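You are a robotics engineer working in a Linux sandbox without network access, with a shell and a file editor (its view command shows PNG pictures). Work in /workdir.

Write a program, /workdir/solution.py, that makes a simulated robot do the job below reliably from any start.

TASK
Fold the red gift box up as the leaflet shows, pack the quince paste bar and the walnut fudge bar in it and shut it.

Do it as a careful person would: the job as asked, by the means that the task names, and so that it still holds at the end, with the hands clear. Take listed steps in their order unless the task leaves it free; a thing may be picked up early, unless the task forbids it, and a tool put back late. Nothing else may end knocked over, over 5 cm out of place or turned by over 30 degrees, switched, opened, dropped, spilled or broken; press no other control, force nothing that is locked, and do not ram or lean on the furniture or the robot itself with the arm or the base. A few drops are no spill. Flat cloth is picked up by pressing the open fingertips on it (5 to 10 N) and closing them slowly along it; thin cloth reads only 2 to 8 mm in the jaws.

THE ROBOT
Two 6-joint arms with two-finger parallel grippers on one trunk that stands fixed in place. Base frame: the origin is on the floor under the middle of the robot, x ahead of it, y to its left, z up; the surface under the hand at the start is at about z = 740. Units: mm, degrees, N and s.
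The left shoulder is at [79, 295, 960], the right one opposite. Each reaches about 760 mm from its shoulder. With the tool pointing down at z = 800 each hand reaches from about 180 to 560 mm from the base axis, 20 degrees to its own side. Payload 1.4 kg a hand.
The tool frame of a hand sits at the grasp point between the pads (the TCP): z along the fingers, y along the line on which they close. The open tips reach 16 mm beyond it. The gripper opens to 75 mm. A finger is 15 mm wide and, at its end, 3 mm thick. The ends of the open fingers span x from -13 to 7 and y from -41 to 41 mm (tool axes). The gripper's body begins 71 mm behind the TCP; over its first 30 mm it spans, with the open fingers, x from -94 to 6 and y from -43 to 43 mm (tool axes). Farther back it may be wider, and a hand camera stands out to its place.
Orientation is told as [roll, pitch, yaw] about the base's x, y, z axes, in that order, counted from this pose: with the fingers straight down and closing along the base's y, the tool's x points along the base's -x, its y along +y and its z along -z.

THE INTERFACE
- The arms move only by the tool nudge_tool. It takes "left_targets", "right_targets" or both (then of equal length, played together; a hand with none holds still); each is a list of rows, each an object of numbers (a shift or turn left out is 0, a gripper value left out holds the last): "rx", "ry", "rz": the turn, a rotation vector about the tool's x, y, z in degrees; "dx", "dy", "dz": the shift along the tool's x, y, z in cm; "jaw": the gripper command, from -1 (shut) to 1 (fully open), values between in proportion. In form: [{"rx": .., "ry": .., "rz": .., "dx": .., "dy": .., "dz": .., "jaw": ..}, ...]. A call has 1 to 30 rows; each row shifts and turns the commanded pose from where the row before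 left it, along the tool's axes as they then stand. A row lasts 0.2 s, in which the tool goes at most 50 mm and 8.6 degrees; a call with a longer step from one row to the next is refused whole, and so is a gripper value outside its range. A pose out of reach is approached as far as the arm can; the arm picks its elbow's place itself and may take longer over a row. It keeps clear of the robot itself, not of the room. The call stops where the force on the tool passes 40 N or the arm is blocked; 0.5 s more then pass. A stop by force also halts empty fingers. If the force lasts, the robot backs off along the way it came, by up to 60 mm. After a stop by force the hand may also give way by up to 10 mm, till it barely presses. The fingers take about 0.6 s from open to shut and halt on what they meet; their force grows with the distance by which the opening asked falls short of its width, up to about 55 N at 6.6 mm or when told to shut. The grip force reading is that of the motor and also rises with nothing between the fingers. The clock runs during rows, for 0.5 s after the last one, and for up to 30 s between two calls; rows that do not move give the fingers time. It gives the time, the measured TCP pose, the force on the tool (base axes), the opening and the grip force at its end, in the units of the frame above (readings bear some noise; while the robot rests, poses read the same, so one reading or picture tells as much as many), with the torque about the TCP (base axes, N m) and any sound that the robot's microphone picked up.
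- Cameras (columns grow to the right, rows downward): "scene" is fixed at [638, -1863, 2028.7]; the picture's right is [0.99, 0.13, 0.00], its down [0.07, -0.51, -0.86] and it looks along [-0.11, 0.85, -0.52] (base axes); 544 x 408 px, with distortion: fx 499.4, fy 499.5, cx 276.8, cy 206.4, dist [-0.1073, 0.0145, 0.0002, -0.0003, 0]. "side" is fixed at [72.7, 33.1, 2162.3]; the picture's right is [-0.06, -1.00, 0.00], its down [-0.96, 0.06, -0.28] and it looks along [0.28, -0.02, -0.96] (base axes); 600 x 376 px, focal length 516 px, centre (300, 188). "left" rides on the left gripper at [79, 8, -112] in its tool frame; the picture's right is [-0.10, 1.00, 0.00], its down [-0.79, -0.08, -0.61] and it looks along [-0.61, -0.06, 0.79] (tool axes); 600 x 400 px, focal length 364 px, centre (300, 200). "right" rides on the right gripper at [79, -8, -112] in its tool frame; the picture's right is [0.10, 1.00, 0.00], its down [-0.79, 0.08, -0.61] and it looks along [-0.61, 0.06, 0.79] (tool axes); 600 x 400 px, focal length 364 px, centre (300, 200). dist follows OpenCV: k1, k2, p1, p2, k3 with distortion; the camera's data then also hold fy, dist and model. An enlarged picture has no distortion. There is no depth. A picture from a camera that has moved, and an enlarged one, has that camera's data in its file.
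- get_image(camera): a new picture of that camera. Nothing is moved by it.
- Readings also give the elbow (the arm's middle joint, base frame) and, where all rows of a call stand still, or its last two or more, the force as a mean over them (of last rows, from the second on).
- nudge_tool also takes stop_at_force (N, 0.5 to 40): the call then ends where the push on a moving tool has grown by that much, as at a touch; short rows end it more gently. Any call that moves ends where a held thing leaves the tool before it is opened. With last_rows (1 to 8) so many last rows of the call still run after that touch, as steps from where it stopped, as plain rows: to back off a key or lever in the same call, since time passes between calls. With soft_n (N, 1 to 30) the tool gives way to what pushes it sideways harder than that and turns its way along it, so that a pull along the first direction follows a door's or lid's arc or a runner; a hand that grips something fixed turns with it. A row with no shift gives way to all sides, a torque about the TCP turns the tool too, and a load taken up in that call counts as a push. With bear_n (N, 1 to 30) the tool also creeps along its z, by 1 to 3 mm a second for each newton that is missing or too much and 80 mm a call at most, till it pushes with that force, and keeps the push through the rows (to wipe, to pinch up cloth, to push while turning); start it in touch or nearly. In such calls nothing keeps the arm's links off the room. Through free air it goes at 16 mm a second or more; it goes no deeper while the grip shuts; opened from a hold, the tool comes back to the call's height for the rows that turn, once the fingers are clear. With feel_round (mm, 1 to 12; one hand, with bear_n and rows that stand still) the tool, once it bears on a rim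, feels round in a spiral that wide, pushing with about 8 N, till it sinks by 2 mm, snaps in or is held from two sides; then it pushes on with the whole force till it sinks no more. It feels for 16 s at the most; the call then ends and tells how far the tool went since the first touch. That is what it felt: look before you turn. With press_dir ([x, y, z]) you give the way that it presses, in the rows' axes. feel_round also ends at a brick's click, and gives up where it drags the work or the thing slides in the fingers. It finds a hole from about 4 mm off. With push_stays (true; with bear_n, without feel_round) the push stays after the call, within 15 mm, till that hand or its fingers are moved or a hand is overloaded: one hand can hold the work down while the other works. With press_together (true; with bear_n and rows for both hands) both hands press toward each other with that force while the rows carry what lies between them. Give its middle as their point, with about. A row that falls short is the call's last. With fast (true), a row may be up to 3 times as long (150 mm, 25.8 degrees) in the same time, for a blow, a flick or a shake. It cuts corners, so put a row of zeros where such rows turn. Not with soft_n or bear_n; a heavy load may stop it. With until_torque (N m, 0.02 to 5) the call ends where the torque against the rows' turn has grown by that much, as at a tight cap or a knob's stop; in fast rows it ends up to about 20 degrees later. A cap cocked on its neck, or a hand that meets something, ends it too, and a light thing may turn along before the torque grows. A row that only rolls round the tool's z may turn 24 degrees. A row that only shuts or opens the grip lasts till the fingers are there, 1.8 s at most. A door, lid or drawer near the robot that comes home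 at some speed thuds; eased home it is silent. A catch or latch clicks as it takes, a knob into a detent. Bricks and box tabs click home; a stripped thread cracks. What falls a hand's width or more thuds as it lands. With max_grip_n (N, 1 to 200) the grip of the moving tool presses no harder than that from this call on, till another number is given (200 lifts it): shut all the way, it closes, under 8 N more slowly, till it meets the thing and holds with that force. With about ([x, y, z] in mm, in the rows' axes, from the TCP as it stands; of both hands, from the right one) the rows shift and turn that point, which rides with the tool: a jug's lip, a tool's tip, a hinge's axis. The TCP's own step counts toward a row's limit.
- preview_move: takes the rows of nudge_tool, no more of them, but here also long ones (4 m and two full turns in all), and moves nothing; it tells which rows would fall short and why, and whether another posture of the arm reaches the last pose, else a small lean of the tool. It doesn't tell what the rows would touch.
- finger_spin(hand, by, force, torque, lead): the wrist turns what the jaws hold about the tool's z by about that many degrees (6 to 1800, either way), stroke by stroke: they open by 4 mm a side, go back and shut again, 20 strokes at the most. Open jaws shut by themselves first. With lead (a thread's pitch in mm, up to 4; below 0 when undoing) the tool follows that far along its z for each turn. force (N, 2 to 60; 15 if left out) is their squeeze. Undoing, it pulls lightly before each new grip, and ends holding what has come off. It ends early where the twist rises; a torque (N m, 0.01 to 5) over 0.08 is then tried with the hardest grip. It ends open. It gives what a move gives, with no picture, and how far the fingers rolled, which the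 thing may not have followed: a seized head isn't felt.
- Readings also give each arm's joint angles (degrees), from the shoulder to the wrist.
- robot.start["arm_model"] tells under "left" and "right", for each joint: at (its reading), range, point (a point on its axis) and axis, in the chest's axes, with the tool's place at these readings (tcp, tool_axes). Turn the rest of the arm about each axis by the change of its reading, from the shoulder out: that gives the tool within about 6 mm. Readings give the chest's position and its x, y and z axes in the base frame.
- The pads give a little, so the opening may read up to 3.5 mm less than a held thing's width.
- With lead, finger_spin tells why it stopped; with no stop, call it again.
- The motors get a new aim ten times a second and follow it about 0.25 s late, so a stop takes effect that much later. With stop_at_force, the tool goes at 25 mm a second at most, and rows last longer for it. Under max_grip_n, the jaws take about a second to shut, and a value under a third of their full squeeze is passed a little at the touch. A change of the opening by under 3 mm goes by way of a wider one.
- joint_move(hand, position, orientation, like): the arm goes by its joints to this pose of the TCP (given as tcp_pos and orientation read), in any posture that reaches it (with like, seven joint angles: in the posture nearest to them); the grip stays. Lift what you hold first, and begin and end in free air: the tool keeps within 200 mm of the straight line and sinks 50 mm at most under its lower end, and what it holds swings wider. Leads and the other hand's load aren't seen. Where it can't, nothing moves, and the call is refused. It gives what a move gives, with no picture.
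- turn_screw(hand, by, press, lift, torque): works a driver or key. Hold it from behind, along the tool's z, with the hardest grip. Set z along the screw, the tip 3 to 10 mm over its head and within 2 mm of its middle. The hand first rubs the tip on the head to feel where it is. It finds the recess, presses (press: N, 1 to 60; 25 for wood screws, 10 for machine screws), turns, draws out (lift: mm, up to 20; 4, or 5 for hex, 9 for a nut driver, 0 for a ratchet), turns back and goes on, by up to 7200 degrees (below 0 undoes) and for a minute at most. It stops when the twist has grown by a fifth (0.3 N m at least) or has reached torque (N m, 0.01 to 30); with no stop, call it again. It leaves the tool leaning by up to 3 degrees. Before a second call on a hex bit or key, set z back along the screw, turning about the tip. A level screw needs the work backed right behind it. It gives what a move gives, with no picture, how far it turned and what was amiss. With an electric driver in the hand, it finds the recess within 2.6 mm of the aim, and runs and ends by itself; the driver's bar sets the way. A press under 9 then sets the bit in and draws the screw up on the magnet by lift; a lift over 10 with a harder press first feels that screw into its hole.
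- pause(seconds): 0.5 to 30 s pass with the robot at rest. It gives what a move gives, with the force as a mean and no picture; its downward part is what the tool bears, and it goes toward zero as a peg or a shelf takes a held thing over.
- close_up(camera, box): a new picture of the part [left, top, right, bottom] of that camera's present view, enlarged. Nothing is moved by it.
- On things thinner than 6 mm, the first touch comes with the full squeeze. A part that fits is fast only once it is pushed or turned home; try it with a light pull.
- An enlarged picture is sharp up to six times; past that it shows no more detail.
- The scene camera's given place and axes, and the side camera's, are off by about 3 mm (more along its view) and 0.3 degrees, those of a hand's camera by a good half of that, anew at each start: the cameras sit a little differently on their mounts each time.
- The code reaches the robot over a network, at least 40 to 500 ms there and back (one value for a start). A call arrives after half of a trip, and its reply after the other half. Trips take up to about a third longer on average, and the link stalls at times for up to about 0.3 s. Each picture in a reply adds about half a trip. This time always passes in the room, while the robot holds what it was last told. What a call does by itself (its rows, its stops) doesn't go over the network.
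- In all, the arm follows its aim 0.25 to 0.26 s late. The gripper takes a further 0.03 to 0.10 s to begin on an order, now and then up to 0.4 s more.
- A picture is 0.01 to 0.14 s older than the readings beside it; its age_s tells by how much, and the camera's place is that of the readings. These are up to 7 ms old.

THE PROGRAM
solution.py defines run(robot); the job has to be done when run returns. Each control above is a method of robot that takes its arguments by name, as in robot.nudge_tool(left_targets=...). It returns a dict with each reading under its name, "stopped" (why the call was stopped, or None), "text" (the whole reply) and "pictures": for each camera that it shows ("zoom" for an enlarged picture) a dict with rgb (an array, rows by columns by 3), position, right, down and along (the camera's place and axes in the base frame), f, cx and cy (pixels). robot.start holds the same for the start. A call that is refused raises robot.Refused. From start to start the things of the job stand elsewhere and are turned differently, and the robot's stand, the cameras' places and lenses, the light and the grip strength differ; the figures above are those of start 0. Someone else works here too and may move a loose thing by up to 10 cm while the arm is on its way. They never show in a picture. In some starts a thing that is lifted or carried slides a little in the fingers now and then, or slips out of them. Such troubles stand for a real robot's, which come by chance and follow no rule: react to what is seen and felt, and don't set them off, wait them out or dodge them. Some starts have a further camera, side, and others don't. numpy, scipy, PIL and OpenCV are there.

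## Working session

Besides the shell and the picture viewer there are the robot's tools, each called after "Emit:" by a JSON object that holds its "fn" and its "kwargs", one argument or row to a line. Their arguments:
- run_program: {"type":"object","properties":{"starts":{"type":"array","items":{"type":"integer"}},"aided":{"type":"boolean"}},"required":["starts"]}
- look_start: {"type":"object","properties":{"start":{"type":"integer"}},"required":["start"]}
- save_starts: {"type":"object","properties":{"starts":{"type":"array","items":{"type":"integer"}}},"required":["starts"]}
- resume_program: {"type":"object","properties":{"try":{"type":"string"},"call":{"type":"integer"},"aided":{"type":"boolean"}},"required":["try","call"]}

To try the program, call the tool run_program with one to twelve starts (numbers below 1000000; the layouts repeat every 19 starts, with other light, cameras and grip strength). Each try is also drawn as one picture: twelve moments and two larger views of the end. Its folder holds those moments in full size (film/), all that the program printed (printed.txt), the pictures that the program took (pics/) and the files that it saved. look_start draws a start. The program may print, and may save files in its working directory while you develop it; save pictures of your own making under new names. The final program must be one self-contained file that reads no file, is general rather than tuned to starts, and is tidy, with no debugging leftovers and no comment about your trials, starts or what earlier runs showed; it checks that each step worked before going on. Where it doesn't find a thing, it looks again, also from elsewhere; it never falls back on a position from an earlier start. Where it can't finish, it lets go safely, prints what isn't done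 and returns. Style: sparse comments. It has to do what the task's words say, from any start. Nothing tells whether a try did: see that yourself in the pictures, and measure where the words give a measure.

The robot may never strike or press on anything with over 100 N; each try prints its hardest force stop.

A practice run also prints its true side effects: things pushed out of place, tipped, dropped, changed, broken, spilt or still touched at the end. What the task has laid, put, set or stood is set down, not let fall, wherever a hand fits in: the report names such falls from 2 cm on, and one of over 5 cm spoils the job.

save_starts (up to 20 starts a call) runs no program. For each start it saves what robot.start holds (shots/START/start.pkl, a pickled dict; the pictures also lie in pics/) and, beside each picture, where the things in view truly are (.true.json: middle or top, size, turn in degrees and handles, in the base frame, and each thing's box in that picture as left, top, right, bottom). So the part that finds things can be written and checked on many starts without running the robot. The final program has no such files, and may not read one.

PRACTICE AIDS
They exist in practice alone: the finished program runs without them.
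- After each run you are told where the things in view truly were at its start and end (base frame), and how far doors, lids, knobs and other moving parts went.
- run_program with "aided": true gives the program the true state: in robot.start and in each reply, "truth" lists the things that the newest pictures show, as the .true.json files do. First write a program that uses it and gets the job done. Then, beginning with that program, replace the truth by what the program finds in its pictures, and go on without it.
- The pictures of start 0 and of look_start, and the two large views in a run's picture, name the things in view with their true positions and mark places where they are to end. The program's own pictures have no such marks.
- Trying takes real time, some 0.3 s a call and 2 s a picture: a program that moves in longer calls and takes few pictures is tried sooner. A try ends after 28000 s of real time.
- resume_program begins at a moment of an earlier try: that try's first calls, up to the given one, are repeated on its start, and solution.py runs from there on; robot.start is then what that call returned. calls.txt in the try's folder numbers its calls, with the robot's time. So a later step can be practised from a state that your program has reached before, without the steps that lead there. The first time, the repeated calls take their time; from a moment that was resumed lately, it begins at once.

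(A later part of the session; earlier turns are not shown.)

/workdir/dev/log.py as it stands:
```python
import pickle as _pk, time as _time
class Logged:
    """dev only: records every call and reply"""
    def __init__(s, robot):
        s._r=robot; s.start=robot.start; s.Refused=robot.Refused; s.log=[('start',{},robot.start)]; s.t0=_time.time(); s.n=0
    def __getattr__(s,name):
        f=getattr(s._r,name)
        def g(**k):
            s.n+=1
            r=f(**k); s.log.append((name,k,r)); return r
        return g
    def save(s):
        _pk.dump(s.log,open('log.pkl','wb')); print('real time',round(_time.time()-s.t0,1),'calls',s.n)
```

View /workdir/pics/rect.png

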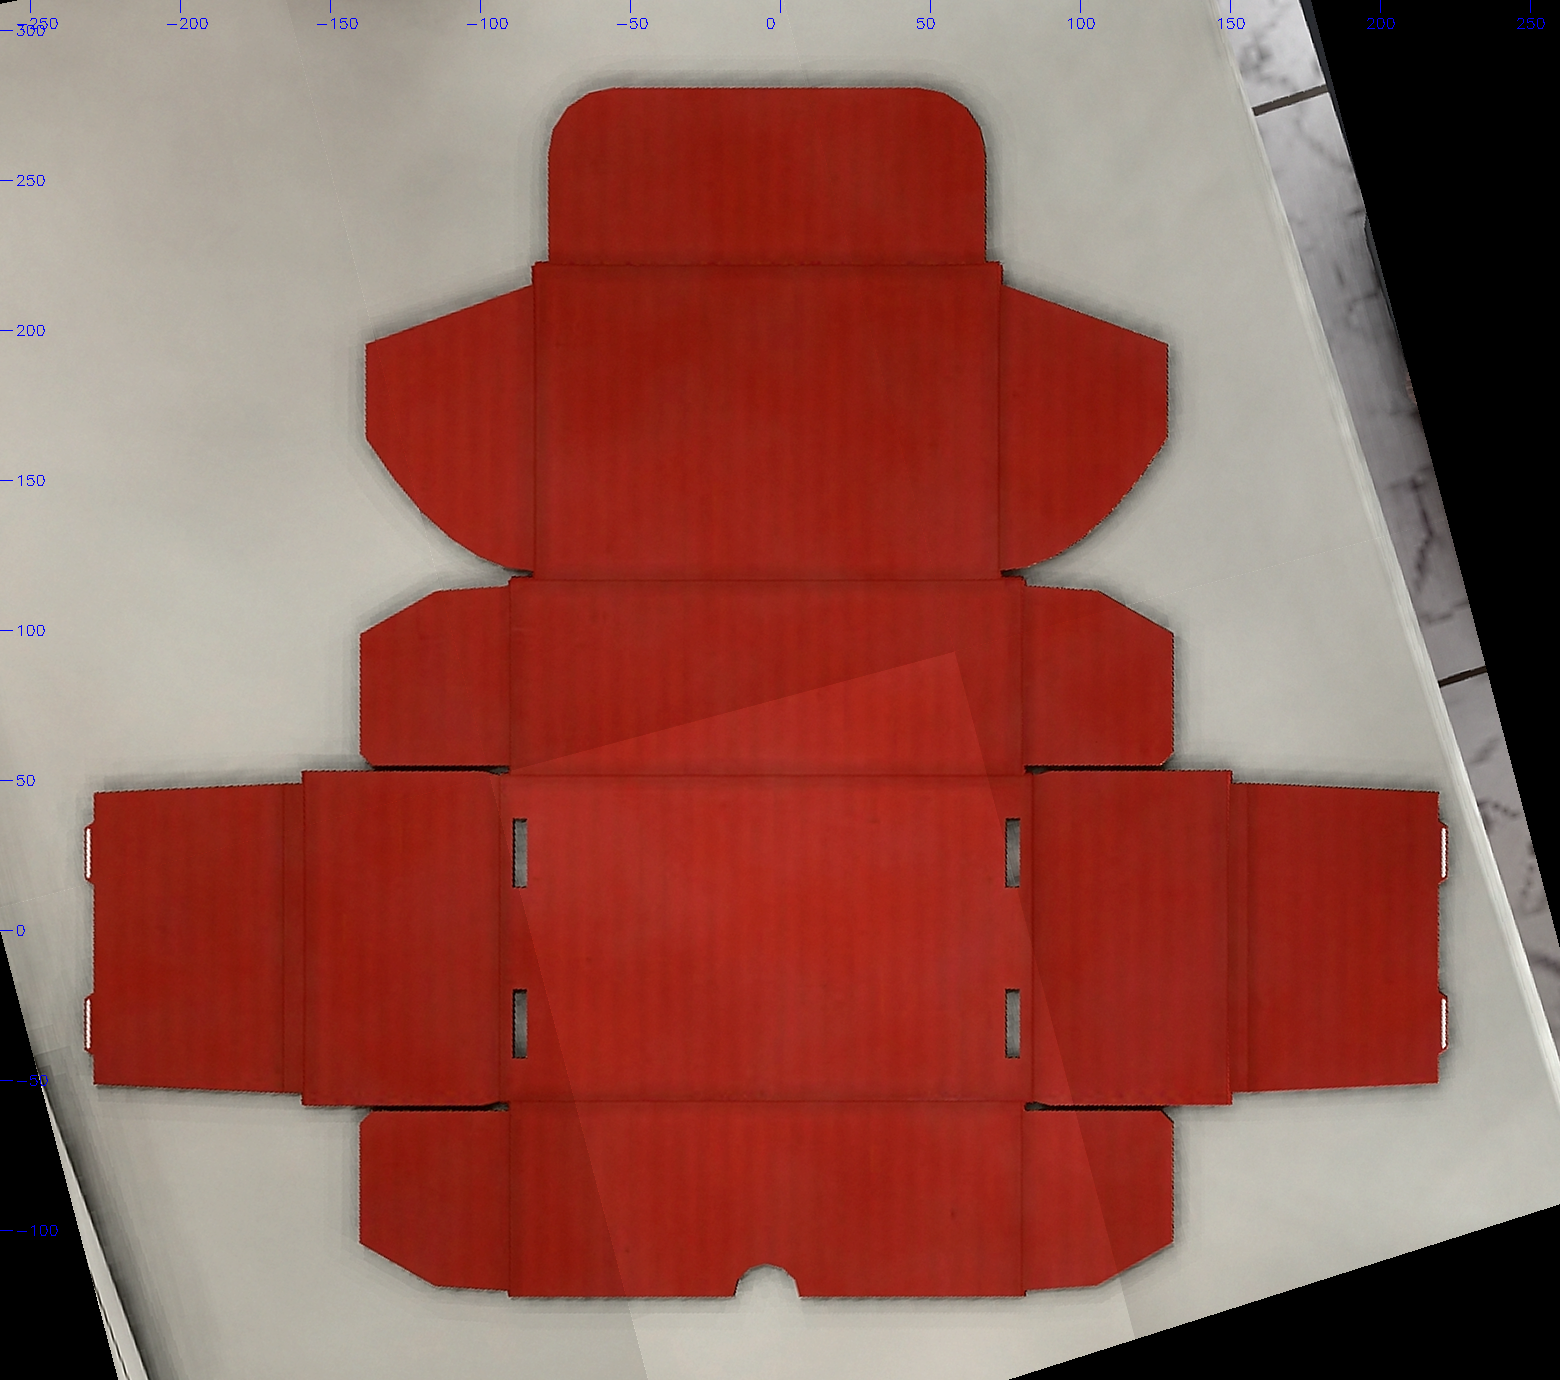

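```bash
cd /workdir; cat > dev/kin.py <<'E'
import numpy as np
import cv2
from scipy.optimize import least_squares
from scipy.spatial.transform import Rotation

DOWN = np.diag([-1.0, 1.0, -1.0])
REAL = [0, 1, 3, 4, 5, 6]


def vec(*a):
    return np.array(a, float)


def unit(v):
    v = np.asarray(v, float)
    return v / np.linalg.norm(v)


def expm(w):
    return cv2.Rodrigues(np.asarray(w, float))[0]


def logm(R):
    return Rotation.from_matrix(R).as_rotvec()


def turn(axis, deg):
    return expm(unit(axis) * np.radians(deg))


def from_rpy(rpy):
    return Rotation.from_euler('xyz', rpy, degrees=True).as_matrix() @ DOWN


def to_rpy(R):
    return Rotation.from_matrix(R @ DOWN).as_euler('xyz', degrees=True)


class Chain:
    """Kinematics of one arm in the base frame; joint angles in radians."""

    def __init__(self, model, chest):
        self.q0 = np.radians(np.array(model['at'])[REAL])
        self.lo, self.hi = np.radians(np.array(model['range'])[REAL]).T
        self.points = np.array(model['point'])[REAL] + chest
        self.axes = [unit(a) for a in np.array(model['axis'])[REAL]]
        self.tcp = np.array(model['tcp']) + chest
        self.tool = Rotation.from_matrix(np.array(model['tool_axes']).T).as_matrix()

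    def fk(self, q):
        R, t = np.eye(3), np.zeros(3)
        axes, points = [], []
        for a, c, d in zip(self.axes, self.points, q - self.q0):
            axes.append(R @ a)
            points.append(R @ c + t)
            E = expm(a * d)
            R, t = R @ E, t + R @ (c - E @ c)
        p = R @ self.tcp + t
        axes, points = np.array(axes), np.array(points)
        J = np.hstack([np.cross(axes, p - points), axes]).T
        return p, R @ self.tool, J, points

    def ik(self, p, R, q, clip=True):
        q = np.array(q, float)
        w = vec(1, 1, 1, 200, 200, 200)
        for _ in range(40):
            p1, R1, J, _ = self.fk(q)
            e = np.r_[p - p1, logm(R @ R1.T)] * w
            if np.linalg.norm(e) < 0.01:
                break
            J = J * w[:, None]
            dq = np.linalg.solve(J.T @ J + 25 * np.eye(6), J.T @ e)
            q += dq * min(1, 0.5 / np.abs(dq).max())
            if clip:
                q = np.clip(q, self.lo, self.hi)
        return q, np.linalg.norm(e)
E
cat > dev/t1.py <<'E'
import pickle,sys
exec(open('dev/kin.py').read())
np.set_printoptions(precision=2,suppress=True,linewidth=150)
log=pickle.load(open('runs/003_start0/log.pkl','rb'))
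st=log[0][2]
ch={h:Chain(st['arm_model'][h],np.array(st['chest position'])) for h in ('left','right')}
for n,k,r in log:
    if 'left_tcp_pos' in r and n!='nudge_tool':
        for h in ch:
            q=np.radians(np.array(r[h+'_joint angles'])[REAL])
            p,R,J,_=ch[h].fk(q)
            print(n,h,p-r[h+'_tcp_pos'],np.degrees(logm(R@from_rpy(r[h+'_orientation']).T)),np.degrees(q))
print(ch['left'].fk(np.radians([0,0,90,0,90,0]))[3], ch['left'].fk(np.radians([0,0,90,0,90,0]))[:2])
E
python3 dev/t1.py
```

```text
start left [0.19 0.28 0.3 ] [ 0.02 -0.1  -0.  ] [ 13.3   9.8 100.6  69.7  90.   12.9]
start right [-0.4   0.08 -0.35] [0.02 0.02 0.  ] [-24.   24.7  80.7  73.7  90.9 -23.2]
joint_move left [-0.34  0.27 -0.16] [-0.01  0.04  0.1 ] [-32.4  13.3  96.6  69.8  90.4 -29.3]
joint_move right [-0.4   0.18 -0.35] [0.02 0.02 0.  ] [-24.   24.7  80.7  73.7  90.9 -23.2]
joint_move left [-0.51 -0.2  -0.03] [ 0.02  0.09 -0.01] [ 24.4  21.7  85.2  72.2  89.6 109.9]
joint_move right [-0.4   0.38 -0.35] [0.02 0.02 0.  ] [-24.   24.7  80.7  73.7  90.9 -23.2]
joint_move left [-0.14 -0.15  0.4 ] [-0.07  0.01 -0.  ] [ 24.4  21.7  85.1  72.7  89.6 113.9]
joint_move right [-0.48 -0.21 -0.09] [-0.01  0.11 -0.1 ] [-14.3  27.2  77.   74.6  90.6 -16.1]
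[[  59.8   300.    919.1 ]
 [  79.84  300.02  960.  ]
 [  79.83  300.01 1223.97]
 [ 324.77  300.   1283.97]
 [ 398.74  299.96 1323.49]
 [ 434.07  300.06 1284.02]] (array([ 565.02,  300.06, 1239.97]), array([[-0., -0.,  1.],
       [ 0.,  1.,  0.],
       [-1.,  0., -0.]]))
```

```bash
cd /workdir; cat > dev/e2.py <<'E'
def run(robot):
    robot=Logged(robot)
    try: go(robot)
    finally: robot.save()
def rows_to(a,b,n=None):
    (p0,R0),(p1,R1)=a,b
    w=logm(R0.T@R1)
    n=n or int(max(np.linalg.norm(p1-p0)/30,np.degrees(np.linalg.norm(w))/7))+1
    out=[]
    for i in range(n):
        d=(R0@expm(w*i/n)).T@(p1-p0)/n/10; r=np.degrees(w)/n
        out.append(dict(dx=d[0],dy=d[1],dz=d[2],rx=r[0],ry=r[1],rz=r[2]))
    return [{k:float(v) for k,v in o.items()} for o in out]
def go(robot):
    st=robot.start
    ch={h:Chain(st['arm_model'][h],np.array(st['chest position'])) for h in ('left','right')}
    cmd={}
    for h,s in (('left',1),('right',-1)):
        robot.joint_move(hand=h,position=[330,s*380,930],orientation=[0,0,0]); cmd[h]=(vec(330,s*380,930),DOWN)
    def mv(h,p,R):
        rows=rows_to(cmd[h],(p,R))
        for i in range(0,len(rows),30):
            r=robot.nudge_tool(**{h+'_targets':rows[i:i+30]})
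        cmd[h]=(p,R); r['cmd']=(h,p,R)
        print(h,p.round(),to_rpy(R).round(),r[h+'_tcp_pos'],r[h+'_orientation'],r[h+'_wrist_force'],r['stopped'])
        return r
    rng=np.random.default_rng(1)
    for h,s in (('left',1),('right',-1)):
        q=np.radians(np.array(st[h+'_joint angles'])[REAL]); k=0
        while k<16:
            p=vec(rng.uniform(280,500),s*rng.uniform(-60,200),rng.uniform(830,900))
            R=from_rpy([s*rng.uniform(-45,15),rng.uniform(-35,10),0])@turn([0,0,1],s*rng.uniform(-40,110))
            q1,e=ch[h].ik(p,R,q)
            if e>0.1 or np.min(np.minimum(q1-ch[h].lo,ch[h].hi-q1))<0.08: continue
            c=p+R@vec(79,0,-112); a=R@vec(-0.45,0,0.89); g=c+a*(742-c[2])/a[2]
            if np.hypot(g[0]-420,g[1])>130 or c[2]<830: continue
            q=q1;k+=1
            mv(h,p,R); robot.get_image(camera=h)
            if k%2==0:
                mv(h,p+rng.normal(size=3)*8,R@expm(rng.normal(size=3)*0.08)); robot.get_image(camera=h)
        mv(h,vec(330,s*380,930),DOWN)
    # gripper shape
    sc=st['pictures']['scene']
    def zoom(cam,P,w):
        c=st['pictures'][cam]; d=P-c['position']; z=d@c['along']
        x=c['cx']+c['f']*(d@c['right'])/z; y=c['cy']+c['f']*(d@c['down'])/z; w=w*c['f']/z
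        robot.close_up(camera=cam,box=[int(x-w),int(y-.75*w),int(x+w),int(y+.75*w)])
    mv('right',vec(350,-100,900),DOWN)
    mv('left',vec(350,170,850),from_rpy([0,0,0]))
    mv('right',vec(350,-60,900),from_rpy([50,0,0])@turn([0,0,1],90))
    robot.get_image(camera='right')
    zoom('scene',vec(350,-60,930),200); zoom('side',vec(350,-90,930),150)
    robot.nudge_tool(right_targets=[{'jaw':-1}],left_targets=[{'jaw':-1}])
    robot.get_image(camera='right');zoom('scene',vec(350,-60,930),200); zoom('side',vec(350,-90,930),150)
    mv('right',vec(350,-60,900),from_rpy([70,0,0]))
    robot.get_image(camera='right');zoom('scene',vec(350,-60,930),200); zoom('side',vec(350,-90,930),150)
E
cat dev/log.py dev/kin.py dev/e2.py > solution.py
```

```text
(no output)
```

Emit:
{"fn": "run_program", "kwargs": {
  "starts": [16],
  "aided": true
}}

```text
start 16: the program ran to its end; ended at 123 s after 114 calls; force stops 0; side effects: none; picture: runs/004_start16/film.png
truly, at the start (base frame, mm): red gift box middle [363.0, -12.0, 741.0], turned -96.0 degrees; quince paste bar middle [473.0, 336.0, 749.0], turned -87.0 degrees; red gift box inside top [367.0, -12.0, 743.0], turned -96.0 degrees; walnut fudge bar middle [471.0, -267.0, 749.0], turned 3.0 degrees; red gift box left front ear middle [291.0, 106.0, 741.0], turned to -0.0 degrees (shut 90.0, open 0.0); red gift box right wall top middle [346.0, -168.0, 741.0], turned to 0.0 degrees (shut 90.0, open 0.0); red gift box right inner wall middle [342.0, -203.0, 741.0], turned to 0.0 degrees (shut 90.0, open 0.0); red gift box right outer wall middle [350.0, -132.0, 741.0], turned to -0.0 degrees (shut 90.0, open 0.0); red gift box left outer wall middle [376.0, 108.0, 741.0], turned to -0.0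 degrees (shut 90.0, open 0.0); red gift box left wall top middle [380.0, 144.0, 741.0], turned to 0.0 degrees (shut 90.0, open 0.0); red gift box left inner wall middle [384.0, 179.0, 741.0], turned to 0.0 degrees (shut 90.0, open 0.0); red gift box right front ear middle [266.0, -111.0, 741.0], turned to -0.0 degrees (shut 90.0, open 0.0); red gift box right back ear middle [436.0, -130.0, 741.0], turned to 0.0 degrees (shut 90.0, open 0.0); red gift box front wall middle [277.0, -2.0, 741.0], turned to 0.0 degrees (shut 90.0, open 0.0); red gift box left back ear middle [460.0, 87.0, 741.0], turned to 0.0 degrees (shut 90.0, open 0.0); red gift box right lid wing middle [522.0, -131.0, 741.0], turned to 0.0 degrees (shut 90.0, open 0.0)
truly, at the end (base frame, mm): red gift box middle [363.0, -12.0, 741.0], turned -96.0 degrees; quince paste bar middle [473.0, 336.0, 749.0], turned -87.0 degrees; red gift box inside top [367.0, -12.0, 743.0], turned -96.0 degrees; walnut fudge bar middle [471.0, -267.0, 749.0], turned 3.0 degrees; red gift box left inner wall middle [384.0, 179.0, 741.0], turned to 0.0 degrees (shut 90.0, open 0.0); red gift box left wall top middle [380.0, 144.0, 741.0], turned to 0.0 degrees (shut 90.0, open 0.0); red gift box left outer wall middle [376.0, 108.0, 741.0], turned to -0.0 degrees (shut 90.0, open 0.0); red gift box left front ear middle [291.0, 106.0, 741.0], turned to -0.0 degrees (shut 90.0, open 0.0); red gift box left back ear middle [460.0, 87.0, 741.0], turned to 0.0 degrees (shut 90.0, open 0.0); red gift box right outer wall middle [350.0, -132.0, 741.0], turned to -0.0 degrees (shut 90.0, open 0.0); red gift box front wall middle [277.0, -2.0, 741.0], turned to 0.0 degrees (shut 90.0, open 0.0); red gift box right front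 ear middle [266.0, -111.0, 741.0], turned to -0.0 degrees (shut 90.0, open 0.0); red gift box right wall top middle [346.0, -168.0, 741.0], turned to 0.0 degrees (shut 90.0, open 0.0); red gift box back wall middle [449.0, -22.0, 741.0], turned to -0.0 degrees (shut 90.0, open 0.0); red gift box right back ear middle [436.0, -130.0, 741.0], turned to 0.0 degrees (shut 90.0, open 0.0); red gift box right inner wall middle [342.0, -203.0, 741.0], turned to 0.0 degrees (shut 90.0, open 0.0)
truly, parts that move: red gift box left front ear turns from 90 (shut) to 0 (open) degrees: -0 at the start, -0 to -0 on the way, -0 at the end; red gift box right wall top turns from 90 (shut) to 0 (open) degrees: 0 at the start, 0 to 0 on the way, 0 at the end; red gift box right inner wall turns from 90 (shut) to 0 (open) degrees: 0 at the start, 0 to 0 on the way, 0 at the end; red gift box right outer wall turns from 90 (shut) to 0 (open) degrees: -0 at the start, -0 to -0 on the way, -0 at the end; red gift box left outer wall turns from 90 (shut) to 0 (open) degrees: -0 at the start, -0 to -0 on the way, -0 at the end; red gift box left wall top turns from 90 (shut) to 0 (open) degrees: 0 at the start, 0 to 0 on the way, 0 at the end; red gift box left inner wall turns from 90 (shut) to 0 (open) degrees: 0 at the start, 0 to 0 on the way, 0 at the end; red gift box right front ear turns from 90 (shut) to 0 (open) degrees: -0 at the start, -0 to -0 on the way, -0 at the end
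879.] [  6. -21. -33.] [312.4, -52.2, 878.0] [5.8, -19.7, -32.2] [1.8, 2.9, 2.3] None
right [ 419. -100.  832.] [ 1.  3. 97.] [416.5, -96.1, 836.9] [-0.2, 2.8, 95.4] [-5.8, -2.1, 0.5] None
right [ 427. -120.  841.] [-47. -26. 129.] [422.0, -127.2, 829.7] [-42.4, -25.9, 125.3] [2.8, 1.5, -0.8] None
right [ 426. -127.  849.] [-46. -24. 126.] [429.1, -125.3, 849.8] [-46.8, -23.8, 126.8] [2.0, -0.1, -0.9] None
right [341. -83. 869.] [ -2. -22.  49.] [344.3, -82.6, 871.6] [-2.2, -23.4, 50.8] [-2.8, -2.4, 0.2] None
right [340. -90. 886.] [-22. -29.  95.] [338.4, -90.8, 882.9] [-20.0, -28.3, 92.4] [2.4, 2.3, 0.4] None
right [349. -90. 890.] [-15. -26.  94.] [350.2, -89.4, 890.5] [-16.6, -26.5, 94.2] [-2.7, -0.9, -0.5] None
right [323.  -3. 865.] [  1. -19.  43.] [322.1, -4.6, 864.9] [1.5, -19.8, 44.1] [-2.8, -3.9, -0.9] None
right [318. -66. 856.] [ 13.  -6. -34.] [317.7, -65.1, 852.0] [11.8, -6.0, -31.9] [3.4, 3.0, -0.3] None
right [325. -69. 863.] [ 18.  -4. -31.] [327.1, -70.9, 857.7] [15.6, -4.4, -32.8] [3.0, 2.7, -0.8] None
right [315. -55. 861.] [-13. -14.  64.] [312.2, -55.6, 864.8] [-11.3, -15.2, 61.9] [-0.6, -2.4, 0.9] None
right [325. -32. 868.] [-34.  -9. 113.] [321.6, -36.7, 859.4] [-31.2, -8.7, 110.3] [3.0, 3.0, -0.4] None
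right [321. -21. 857.] [-27.  -9. 107.] [324.9, -24.3, 860.6] [-29.2, -8.9, 108.3] [-1.5, -3.7, -0.5] None
right [323. -64. 857.] [ 18. -18. -26.] [328.7, -60.6, 854.2] [16.9, -19.3, -23.8] [2.3, 3.6, -0.7] None
right [459. -61. 849.] [  1. -29. 102.] [459.7, -60.7, 852.1] [0.0, -28.4, 100.8] [-6.4, -2.6, -0.9] None
right [461. -59. 842.] [ -4. -35. 105.] [455.1, -65.0, 832.9] [-0.8, -32.8, 103.0] [4.3, 2.2, 0.3] None
right [368. -31. 898.] [ 34.  12. -28.] [369.3, -33.2, 893.8] [33.2, 12.4, -26.2] [5.4, 1.5, 0.3] None
right [300.   5. 899.] [ -1.   4. -33.] [299.9, 10.0, 901.6] [1.6, 4.9, -31.2] [-3.5, -3.2, -1.1] None
right [291.  14. 906.] [  2.   8. -33.] [290.9, 8.8, 899.0] [0.3, 7.1, -32.8] [3.0, 3.2, 1.4] None
right [ 330. -380.  930.] [0. 0. 0.] [329.6, -374.2, 928.6] [0.4, -0.5, -1.9] [-4.0, 1.6, -1.7] None
right [ 350. -100.  900.] [0. 0. 0.] [343.1, -101.7, 901.5] [0.3, 0.8, 1.4] [-4.3, -1.3, -1.3] None
left [350. 170. 850.] [0. 0. 0.] [340.8, 175.1, 850.9] [0.2, 1.4, -1.4] [-3.3, 2.2, 0.2] None
right [350. -60. 900.] [  0.  50. -90.] [344.7, -63.1, 888.6] [-1.5, 47.5, -89.4] [3.7, 1.3, -1.0] None
right [350. -60. 900.] [70.  0.  0.] [346.0, -60.2, 898.4] [68.5, 1.4, -1.1] [-3.1, 0.2, 1.2] None
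real time 192.1 calls 114
```

```bash
cd /workdir; cat > dev/sheet.py <<'E'
import pickle,sys,numpy as np,cv2
def load(run):
    import glob
    return pickle.load(open(glob.glob(f'/workdir/runs/{int(run):03d}_*')[0]+'/log.pkl','rb'))
def pics(log):
    return [(i,c,p) for i,(n,k,r) in enumerate(log) if i for c,p in r.get('pictures',{}).items()]
def sheet(items,name,cols=3,size=(600,400),gain=1.0):
    rows=(len(items)+cols-1)//cols
    W=np.zeros((rows*size[1],cols*size[0],3),'u1')
    for j,(t,im) in enumerate(items):
        s=min(size[0]/im.shape[1],size[1]/im.shape[0]); im=cv2.resize(im,None,fx=s,fy=s,interpolation=cv2.INTER_AREA)[:size[1],:size[0]]
        im=np.clip(im*float(gain),0,255).astype('u1')
        cv2.putText(im,str(t),(4,16),0,.55,(0,255,255),2)
        W[j//cols*size[1]:j//cols*size[1]+im.shape[0],j%cols*size[0]:j%cols*size[0]+im.shape[1]]=im
    cv2.imwrite(f'/workdir/pics/{name}.png',W[...,::-1])
if __name__=='__main__':
    log=load(sys.argv[1]); P=pics(log)
    sel=eval('P['+sys.argv[2]+']') if len(sys.argv)>2 else P
    cols=int(sys.argv[3]) if len(sys.argv)>3 else 3
    w=int(sys.argv[4]) if len(sys.argv)>4 else 600
    sheet([(f'{i} {c}',p['rgb']) for i,c,p in sel],'s',cols,(w,w*2//3),1.2); print(len(P))
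E
python3 dev/sheet.py 4 -9:
```

```text
57
```

View /workdir/pics/s.png

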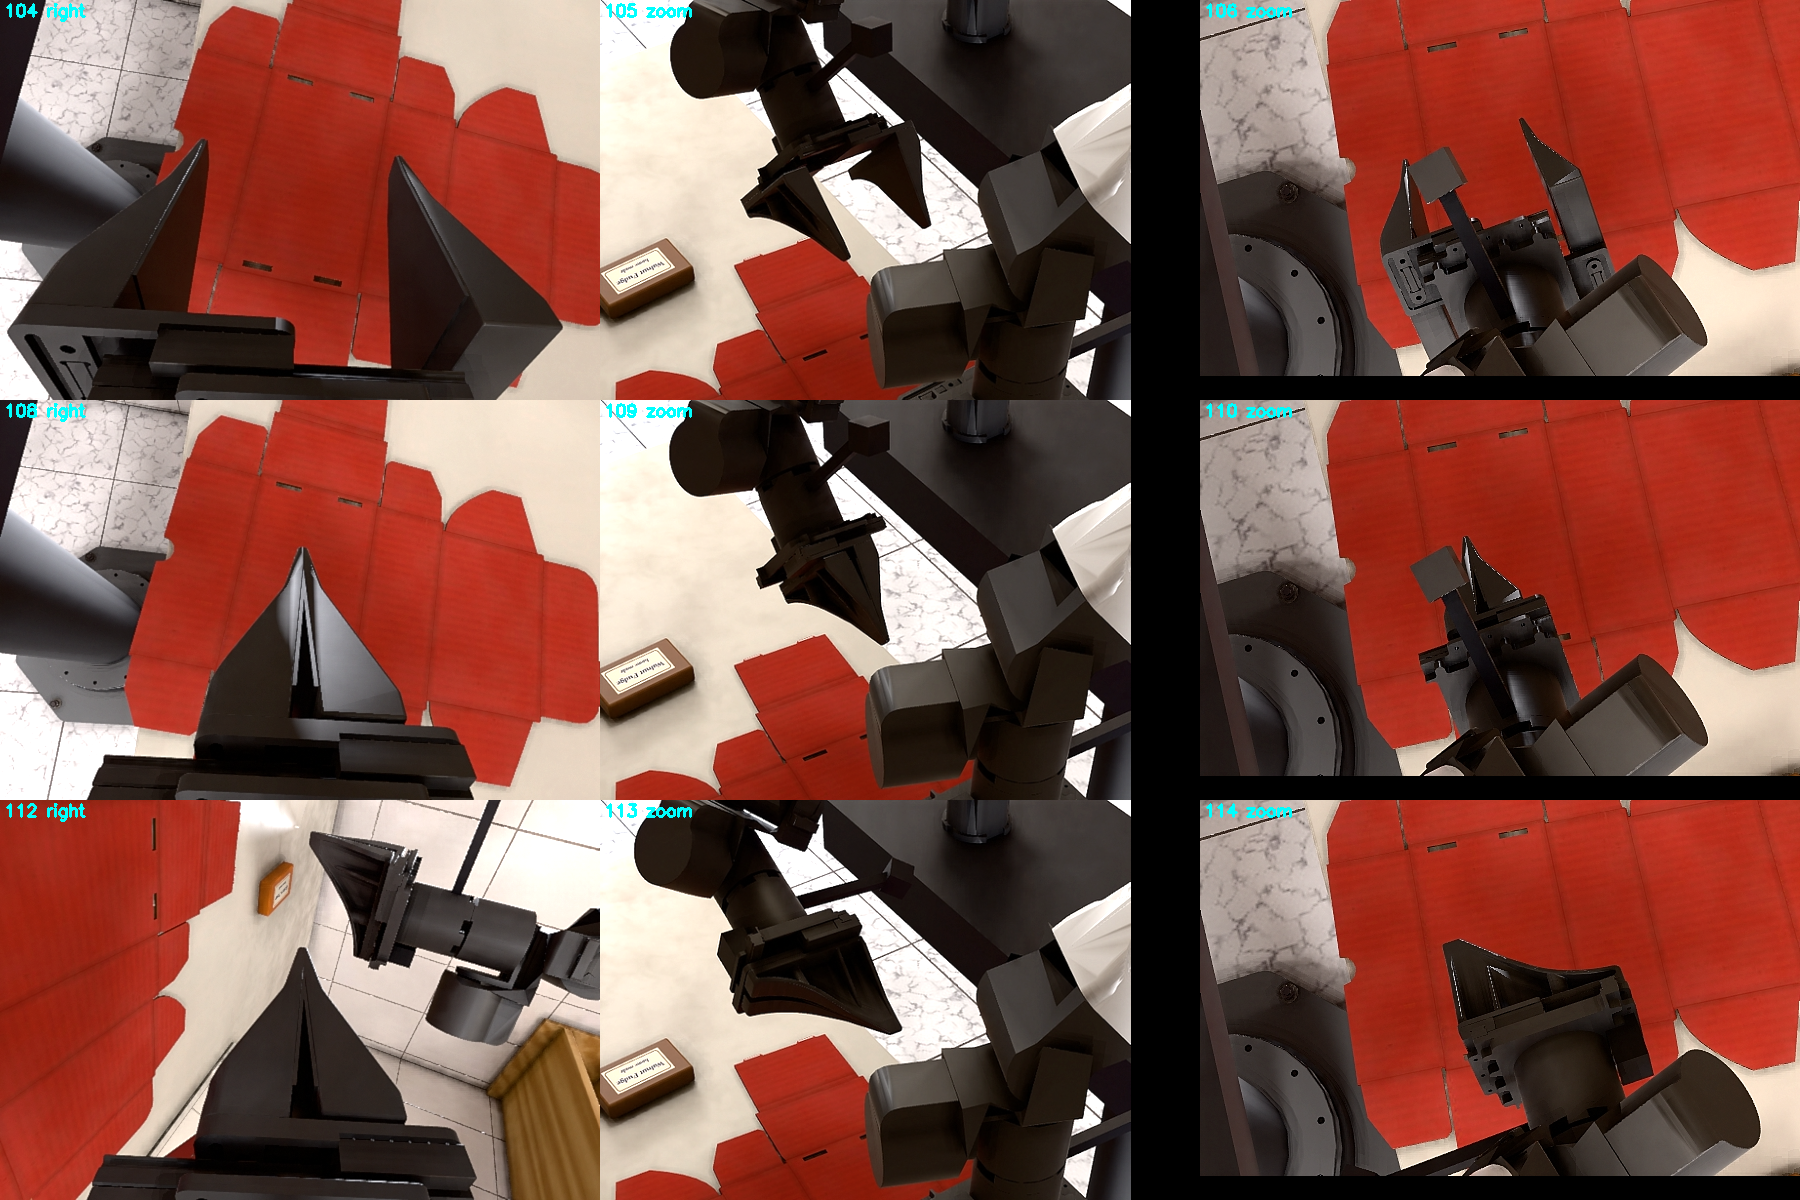

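```bash
cd /workdir; cat > dev/t2.py <<'E'
import pickle,sys
exec(open('dev/kin.py').read())
np.set_printoptions(precision=2,suppress=True,linewidth=150)
log=pickle.load(open('runs/004_start16/log.pkl','rb'))
st=log[0][2]
import matplotlib
E
python3 dev/t2.py; cat > dev/t2.py <<'E'
import pickle,sys
exec(open('dev/kin.py').read())
np.set_printoptions(precision=2,suppress=True,linewidth=170)
log=pickle.load(open('runs/004_start16/log.pkl','rb'))
st=log[0][2]
ch={h:Chain(st['arm_model'][h],np.array(st['chest position'])) for h in ('left','right')}
for H in ch:
  prev=None;D=[];T=[];M=[]
  for n,k,r in log:
    if 'cmd' in r and r['cmd'][0]==H:
        h,pc,Rc=r['cmd']
        q=np.radians(np.array(r[h+'_joint angles'])[REAL])
        q,_=ch[h].ik(np.array(r[h+'_tcp_pos']),from_rpy(r[h+'_orientation']),q)
        qc,e=ch[h].ik(pc,Rc,q)
        p,R,J,_=ch[h].fk(q); J[:3]/=1000
        tau=J.T@np.r_[r[h+'_wrist_force'],r[h+'_wrist_torque']]
        if prev is not None:
            print(h,np.degrees(qc-prev).round(0),np.degrees(qc-q),tau); D.append(qc-q);T.append(tau);M.append(qc-prev)
        prev=qc
  D=np.array(D);T=np.array(T);M=np.array(M)
  for j in range(6):
    a=np.polyfit(D[:,j],T[:,j],1); m=abs(M[:,j])>0.06
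    b=np.polyfit(np.sign(M[m,j]),np.degrees(D[m,j]),1)
    print(j,'kp',a,'res',np.std(T[:,j]-np.polyval(a,D[:,j])).round(3),'dead',b,np.std(np.degrees(D[m,j])-np.polyval(b,np.sign(M[m,j]))).round(2))
E
python3 dev/t2.py
```

```text
left [ -5.  18. -21.   1. -13. -88.] [-0.49  1.13 -1.64  1.79 -1.23 -2.56] [ 0.13 -0.17  0.92  0.57 -0.03  0.14]
left [ 2. -0.  5. -6. 11. -1.] [ 0.53  0.53  1.29 -2.02  1.81 -1.05] [-0.29 -0.78 -0.8  -0.35  0.06  0.  ]
left [ 19.  14. -40.  44.   4.  55.] [ 0.17  1.82 -1.91  2.62 -0.56  2.33] [0.06 1.14 1.94 1.21 0.06 0.08]
left [  5. -32.  50. -17.  23.  -4.] [ 0.36 -1.46  1.24 -1.9   1.84 -0.91] [ 0.24 -0.3  -1.06 -0.68 -0.13 -0.05]
left [-3.  0. -0.  1. -4.  3.] [-0.25 -1.02  0.82  0.06 -1.15  1.1 ] [ 0.11 -0.01 -0.7  -0.53  0.01 -0.11]
left [  4.  52. -81.  46. -19.  78.] [ 0.38  0.92 -0.34  1.49 -1.21  2.5 ] [ 0.24  1.06  1.98  1.69  0.1  -0.28]
left [  1. -38.  60. -32.  33. -28.] [ 0.56 -1.37  0.96 -2.48  2.13 -1.88] [ 0.34 -0.19 -1.23 -0.9  -0.15  0.08]
left [-0.  3. -6.  7. -2.  3.] [ 0.1   1.35 -1.35  2.27 -1.01  0.91] [-0.3   0.03  0.69  0.57  0.19 -0.1 ]
left [-10.  -1.   7.  -6. -25.  -7.] [-0.33  0.14  0.8  -1.29 -2.12 -1.36] [ 0.13 -0.56 -0.76 -0.25 -0.04  0.13]
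left [ -2.  31. -49.   7. -15.  -5.] [-0.68  1.65 -1.8   1.97 -1.47 -1.08] [ 0.41  1.15  1.89  1.36 -0.04  0.01]
left [ 3.  4. -5.  5. 12. -9.] [ 0.31  1.3  -1.24  1.11  1.65 -1.45] [ 0.14  1.52  2.7   2.15 -0.08  0.05]
left [ 11. -39.  66. -47.  -1.   0.] [ 0.14 -1.51  1.33 -2.4   0.73 -0.15] [-0.18 -0.3  -1.41 -0.87  0.03 -0.03]
left [-24.  26. -52.  51.   6. -71.] [-0.18  0.77 -0.4   1.57  1.26 -2.48] [-0.01  0.88  1.59  1.1  -0.21  0.26]
left [ 3. -3.  9. -8.  8.  3.] [ 0.35 -1.53  1.3  -2.02  2.03  1.06] [ 0.66 -0.61 -1.48 -1.06 -0.13 -0.23]
left [ 27. -10.  24. -10.   5.  19.] [ 0.28 -1.32  0.86 -1.13  1.4   1.2 ] [ 0.66 -0.17 -1.48 -1.1  -0.26 -0.18]
left [-32. -15.  17. -23. -34. -27.] [ 0.   -1.48  0.98 -1.48 -2.88 -1.85] [-0.33 -0.2  -1.12 -0.71  0.1  -0.06]
left [-3. -2.  3. -3. -1. -1.] [-0.49 -1.27  1.29 -2.05 -1.32 -1.24] [-0.18 -0.18 -1.02 -0.62  0.08 -0.07]
left [  4.  28. -35.  36.   0. 102.] [-0.18  0.98 -1.11  0.84 -0.99  1.18] [ 0.67  0.57  1.67  1.14 -0.05 -0.13]
left [ -2. -27.  38. -36.   9. -33.] [-0.22 -1.15  0.79 -2.6   0.82 -2.05] [ 0.23 -0.32 -1.   -0.6  -0.16  0.06]
left [ 1.  2. -5.  6. -0.  6.] [ 0.6   0.69 -0.9   1.89  0.55  1.44] [ 0.11  0.3   1.02  0.66  0.02 -0.08]
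left [-15.  31. -52.  37. -18.  17.] [-0.34  1.7  -2.05  3.12 -1.89  1.04] [ 0.67  1.    1.65  1.02  0.   -0.08]
left [ 55. -28.  44. -32.  48. -58.] [ 0.32 -1.82  1.14 -1.6   1.95 -1.76] [ 0.37 -0.17 -1.29 -0.88 -0.21 -0.07]
left [-1. -0. -1.  2. -4. -0.] [-0.53 -1.73  0.26  0.67 -1.08 -0.84] [ 0.58  0.57  0.02 -0.3  -0.36  0.12]
left [-80.  -5. -11.  37. -16.  29.] [-0.49  1.11 -1.7   1.76 -0.93  0.71] [ 0.01  0.57  1.44  0.78 -0.07  0.02]
left [ 36.  13.   2. -15.  -0.  36.] [ 0.2   0.81 -1.26 -0.94  0.28  1.61] [-0.14  0.42  1.38  1.    0.16 -0.16]
0 kp [-4.37  0.17] res 0.308 dead [ 0.26 -0.05] 0.17
1 kp [18.08  0.22] res 0.474 dead [1.18 0.05] 0.65
2 kp [-58.14   0.11] res 0.58 dead [ 1.19 -0.12] 0.42
3 kp [23.95  0.19] res 0.573 dead [1.83 0.03] 0.59
4 kp [-2.12 -0.05] res 0.12 dead [ 1.49 -0.06] 0.69
5 kp [-3.13 -0.04] res 0.09 dead [ 1.62 -0.12] 0.55
right [ -3.  17. -37.  33.  -9.  35.] [-0.14  1.17 -0.95  1.87 -1.01  2.13] [-0.03  0.3   1.36  1.1   0.09 -0.24]
right [ 0.  1. -0. -0. -1. -3.] [-0.01  1.32 -1.32  0.12 -0.66 -0.84] [ 0.82  0.77  1.87  1.3  -0.21 -0.2 ]
right [  1. -14.  23.  -9.  20.   7.] [ 0.26 -1.76  0.99 -1.46  2.15  0.98] [ 0.02 -0.2  -0.95 -0.68 -0.04  0.12]
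right [ 1.  3. -2.  3. -4. -7.] [ 0.45  1.11 -1.32  1.05 -0.75 -1.17] [-0.01  0.94  1.86  1.03  0.01 -0.13]
right [-1. -8.  6. -2.  2.  1.] [-0.24 -1.35  1.66 -0.29  1.24  0.71] [ 0.33 -1.06 -1.76 -0.91 -0.14  0.13]
right [ -10.   30.  -33.   15.  -17. -138.] [-0.53  1.04 -0.57  0.6   0.06 -2.41] [ 0.4   0.49  1.74  1.38 -0.3   0.29]
right [-17. -28.  61. -79. -34. -24.] [-0.08 -0.63  0.93 -4.06 -1.89 -0.79] [-0.02 -0.05 -0.91 -0.41  0.08 -0.  ]
right [ 1. -3.  1.  1.  4.  2.] [ 0.41 -0.79  0.92 -0.23  1.22  0.78] [-0.34  0.14 -0.39 -0.18  0.19 -0.08]
right [ 18.   1. -26.  47.  25.  74.] [ 0.31  0.97 -0.96  1.66  0.62  2.02] [-0.01  0.22  1.19  0.83 -0.01 -0.02]
right [ -1. -14.  17. -16.  -8. -39.] [-0.36 -1.18  1.16 -1.55 -1.06 -2.06] [ 0.06 -0.32 -1.2  -0.71  0.   -0.03]
right [ -2.   5. -10.  11.  -3.  -3.] [-0.25  0.46 -0.81  1.45 -0.79 -0.65] [ 0.27  0.28  0.99  0.59 -0.1   0.12]
right [ 13.  20. -22.  10.  14.  57.] [ 0.15  0.97 -1.46  1.27  0.79  1.59] [-0.12  0.72  1.79  1.12  0.03 -0.09]
right [-12. -10.  17.  -3.   1.  64.] [-0.29 -1.83  1.6  -1.21  0.03  2.03] [ 0.   -0.34 -1.51 -1.02 -0.06  0.16]
right [-3. -2.  2. -4. -5. -5.] [-0.27 -1.71  1.52 -1.78 -1.66 -1.37] [-0.01 -0.05 -1.12 -0.8   0.01  0.19]
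right [ 17.   5.  -8.   4.  13. -78.] [ 0.37  1.03 -0.16 -0.73  1.   -1.84] [-0.5  -0.09  0.54  0.5   0.21  0.01]
right [  6.  -8.  18. -25.   3. -43.] [ 0.27 -1.36  0.84 -2.07  0.29 -2.23] [-0.04 -0.24 -1.35 -0.81 -0.06 -0.09]
right [ 1.  6. -8.  8. -1.  6.] [ 0.46  1.13 -1.45  1.83 -0.56  1.57] [-0.54  0.53  1.51  0.85  0.25  0.06]
right [-17.  -6.   4.   5.  -2. 112.] [-0.3  -1.65  1.3   0.59 -0.59  2.15] [ 0.43 -0.26 -1.35 -0.96 -0.11  0.13]
right [ -14.   35.  -53.   35.  -36. -136.] [-0.27  1.33 -1.61  2.05 -0.8  -2.22] [ 0.47  1.13  2.31  1.67 -0.08  0.31]
right [ -2.  -3.   9. -10.  -6.  -2.] [-0.26 -1.53  1.14 -2.44 -1.74 -0.5 ] [-0.18 -0.66 -1.55 -1.06  0.06 -0.13]
right [  1. -21.  28. -19.   5. 139.] [ 0.47 -1.7   1.58 -1.56  0.86  2.73] [-0.94 -0.45 -1.78 -1.07  0.27  0.15]
right [ 19.  11. -27.  40.  24.  14.] [-0.    1.26 -1.59  2.57  1.31  1.28] [ 0.38  0.62  1.57  1.05  0.04 -0.27]
right [-0. -3.  3. -3. -5.  1.] [-0.14 -1.16  0.4  -0.91 -1.64  0.49] [-0.16 -0.74 -1.56 -0.97 -0.08  0.17]
right [-58. -16.  15.   2.   9. -91.] [-0.47  0.63 -1.01  0.78  0.49 -2.37] [ 0.05  0.53  1.55  0.92 -0.16  0.14]
right [ 45.  15. -14.  -1.   0.  45.] [-0.17  0.91 -1.15 -0.3   0.66  1.23] [ 0.55  0.7   1.57  1.01 -0.15 -0.12]
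right [-15. -12.  42. -49. -47.  83.] [-0.03 -1.54  1.16 -3.62 -1.57  3.25] [-0.47  0.12 -0.95 -0.46  0.28  0.19]
right [ -2.   8.  -5. -19. -18. -78.] [-0.31  1.05 -1.11 -0.49 -1.68 -1.31] [ 0.73 -0.17  0.67  0.34 -0.38  0.08]
0 kp [-44.07   0.02] res 0.317 dead [ 0.22 -0.06] 0.18
1 kp [18.99  0.15] res 0.335 dead [ 1.14 -0.1 ] 0.52
2 kp [-65.4    0.14] res 0.413 dead [ 1.05 -0.02] 0.58
3 kp [22.7   0.24] res 0.636 dead [ 1.71 -0.4 ] 0.97
4 kp [ 0.61 -0.01] res 0.161 dead [ 1.15 -0.1 ] 0.53
5 kp [-0.61  0.03] res 0.153 dead [1.84 0.06] 0.6Traceback (most recent call last):
  File "/workdir/dev/t2.py", line 6, in <module>
    import matplotlib
ModuleNotFoundError: No module named 'matplotlib'
```

```bash
cd /workdir; cat > dev/t3.py <<'E'
import json,glob,numpy as np,collections
acc=collections.defaultdict(list)
for s in range(19):
    th={}
    for f in glob.glob(f'shots/{s}/pics/*.true.json'):
        for t in json.load(open(f))['things']: th[t['name']]=t
    b=th['red gift box'];a=np.radians(b['yaw']);R=np.array([[np.cos(a),np.sin(a),0],[-np.sin(a),np.cos(a),0],[0,0,1]])
    for n,t in th.items():
        if 'moves' in t:
            c=R@(np.array(t['centre'])-b['centre']);p=R@(np.array(t['pivot'])-b['centre'])
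            acc[n[13:]].append(np.r_[c[:2],p[:2],R@np.array(t['axis'])])
for n in sorted(acc): print(n.ljust(20),len(acc[n]),np.mean(acc[n],0).round(1))
E
python3 dev/t3.py
```

```text
back wall            11 [ 0.4 86.7  0.1 54.1  1.  -0.   0. ]
front wall           15 [ -0.1 -86.2  -0.1 -54.   -1.    0.    0. ]
left back ear        13 [-108.4   85.6  -84.7   87.6    0.     1.     0. ]
left front ear       15 [-109.   -84.8  -85.   -87.     0.     1.     0. ]
left inner wall      14 [-192.2    0.6 -160.1    0.6    0.     1.     0. ]
left lid wing        10 [-100.4  171.8  -76.4  170.     0.     1.     0. ]
left outer wall      15 [-120.8    0.2  -88.3    0.2    0.     1.     0. ]
left wall top        14 [-156.8    0.3 -153.3    0.5    0.     1.     0. ]
lid                  6 [  0.6 171.7   0.2 118.8   1.    0.    0. ]
right back ear       13 [109.1  85.   85.1  87.1  -0.   -1.    0. ]
right front ear      14 [108.6 -85.4  84.7 -87.4  -0.   -1.    0. ]
right inner wall     13 [192.2  -0.2 160.   -0.2  -0.   -1.    0. ]
right lid wing       6 [101.2 171.6  77.1 169.8   0.   -1.    0. ]
right outer wall     14 [ 1.21e+02 -2.00e-01  8.85e+01 -1.00e-01 -0.00e+00 -1.00e+00  0.00e+00]
right wall top       14 [ 1.569e+02 -0.000e+00  1.533e+02  1.000e-01 -0.000e+00 -1.000e+00
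  0.000e+00]
tuck flap            4 [  0.9 252.7   0.3 223.9   1.    0.    0. ]
```

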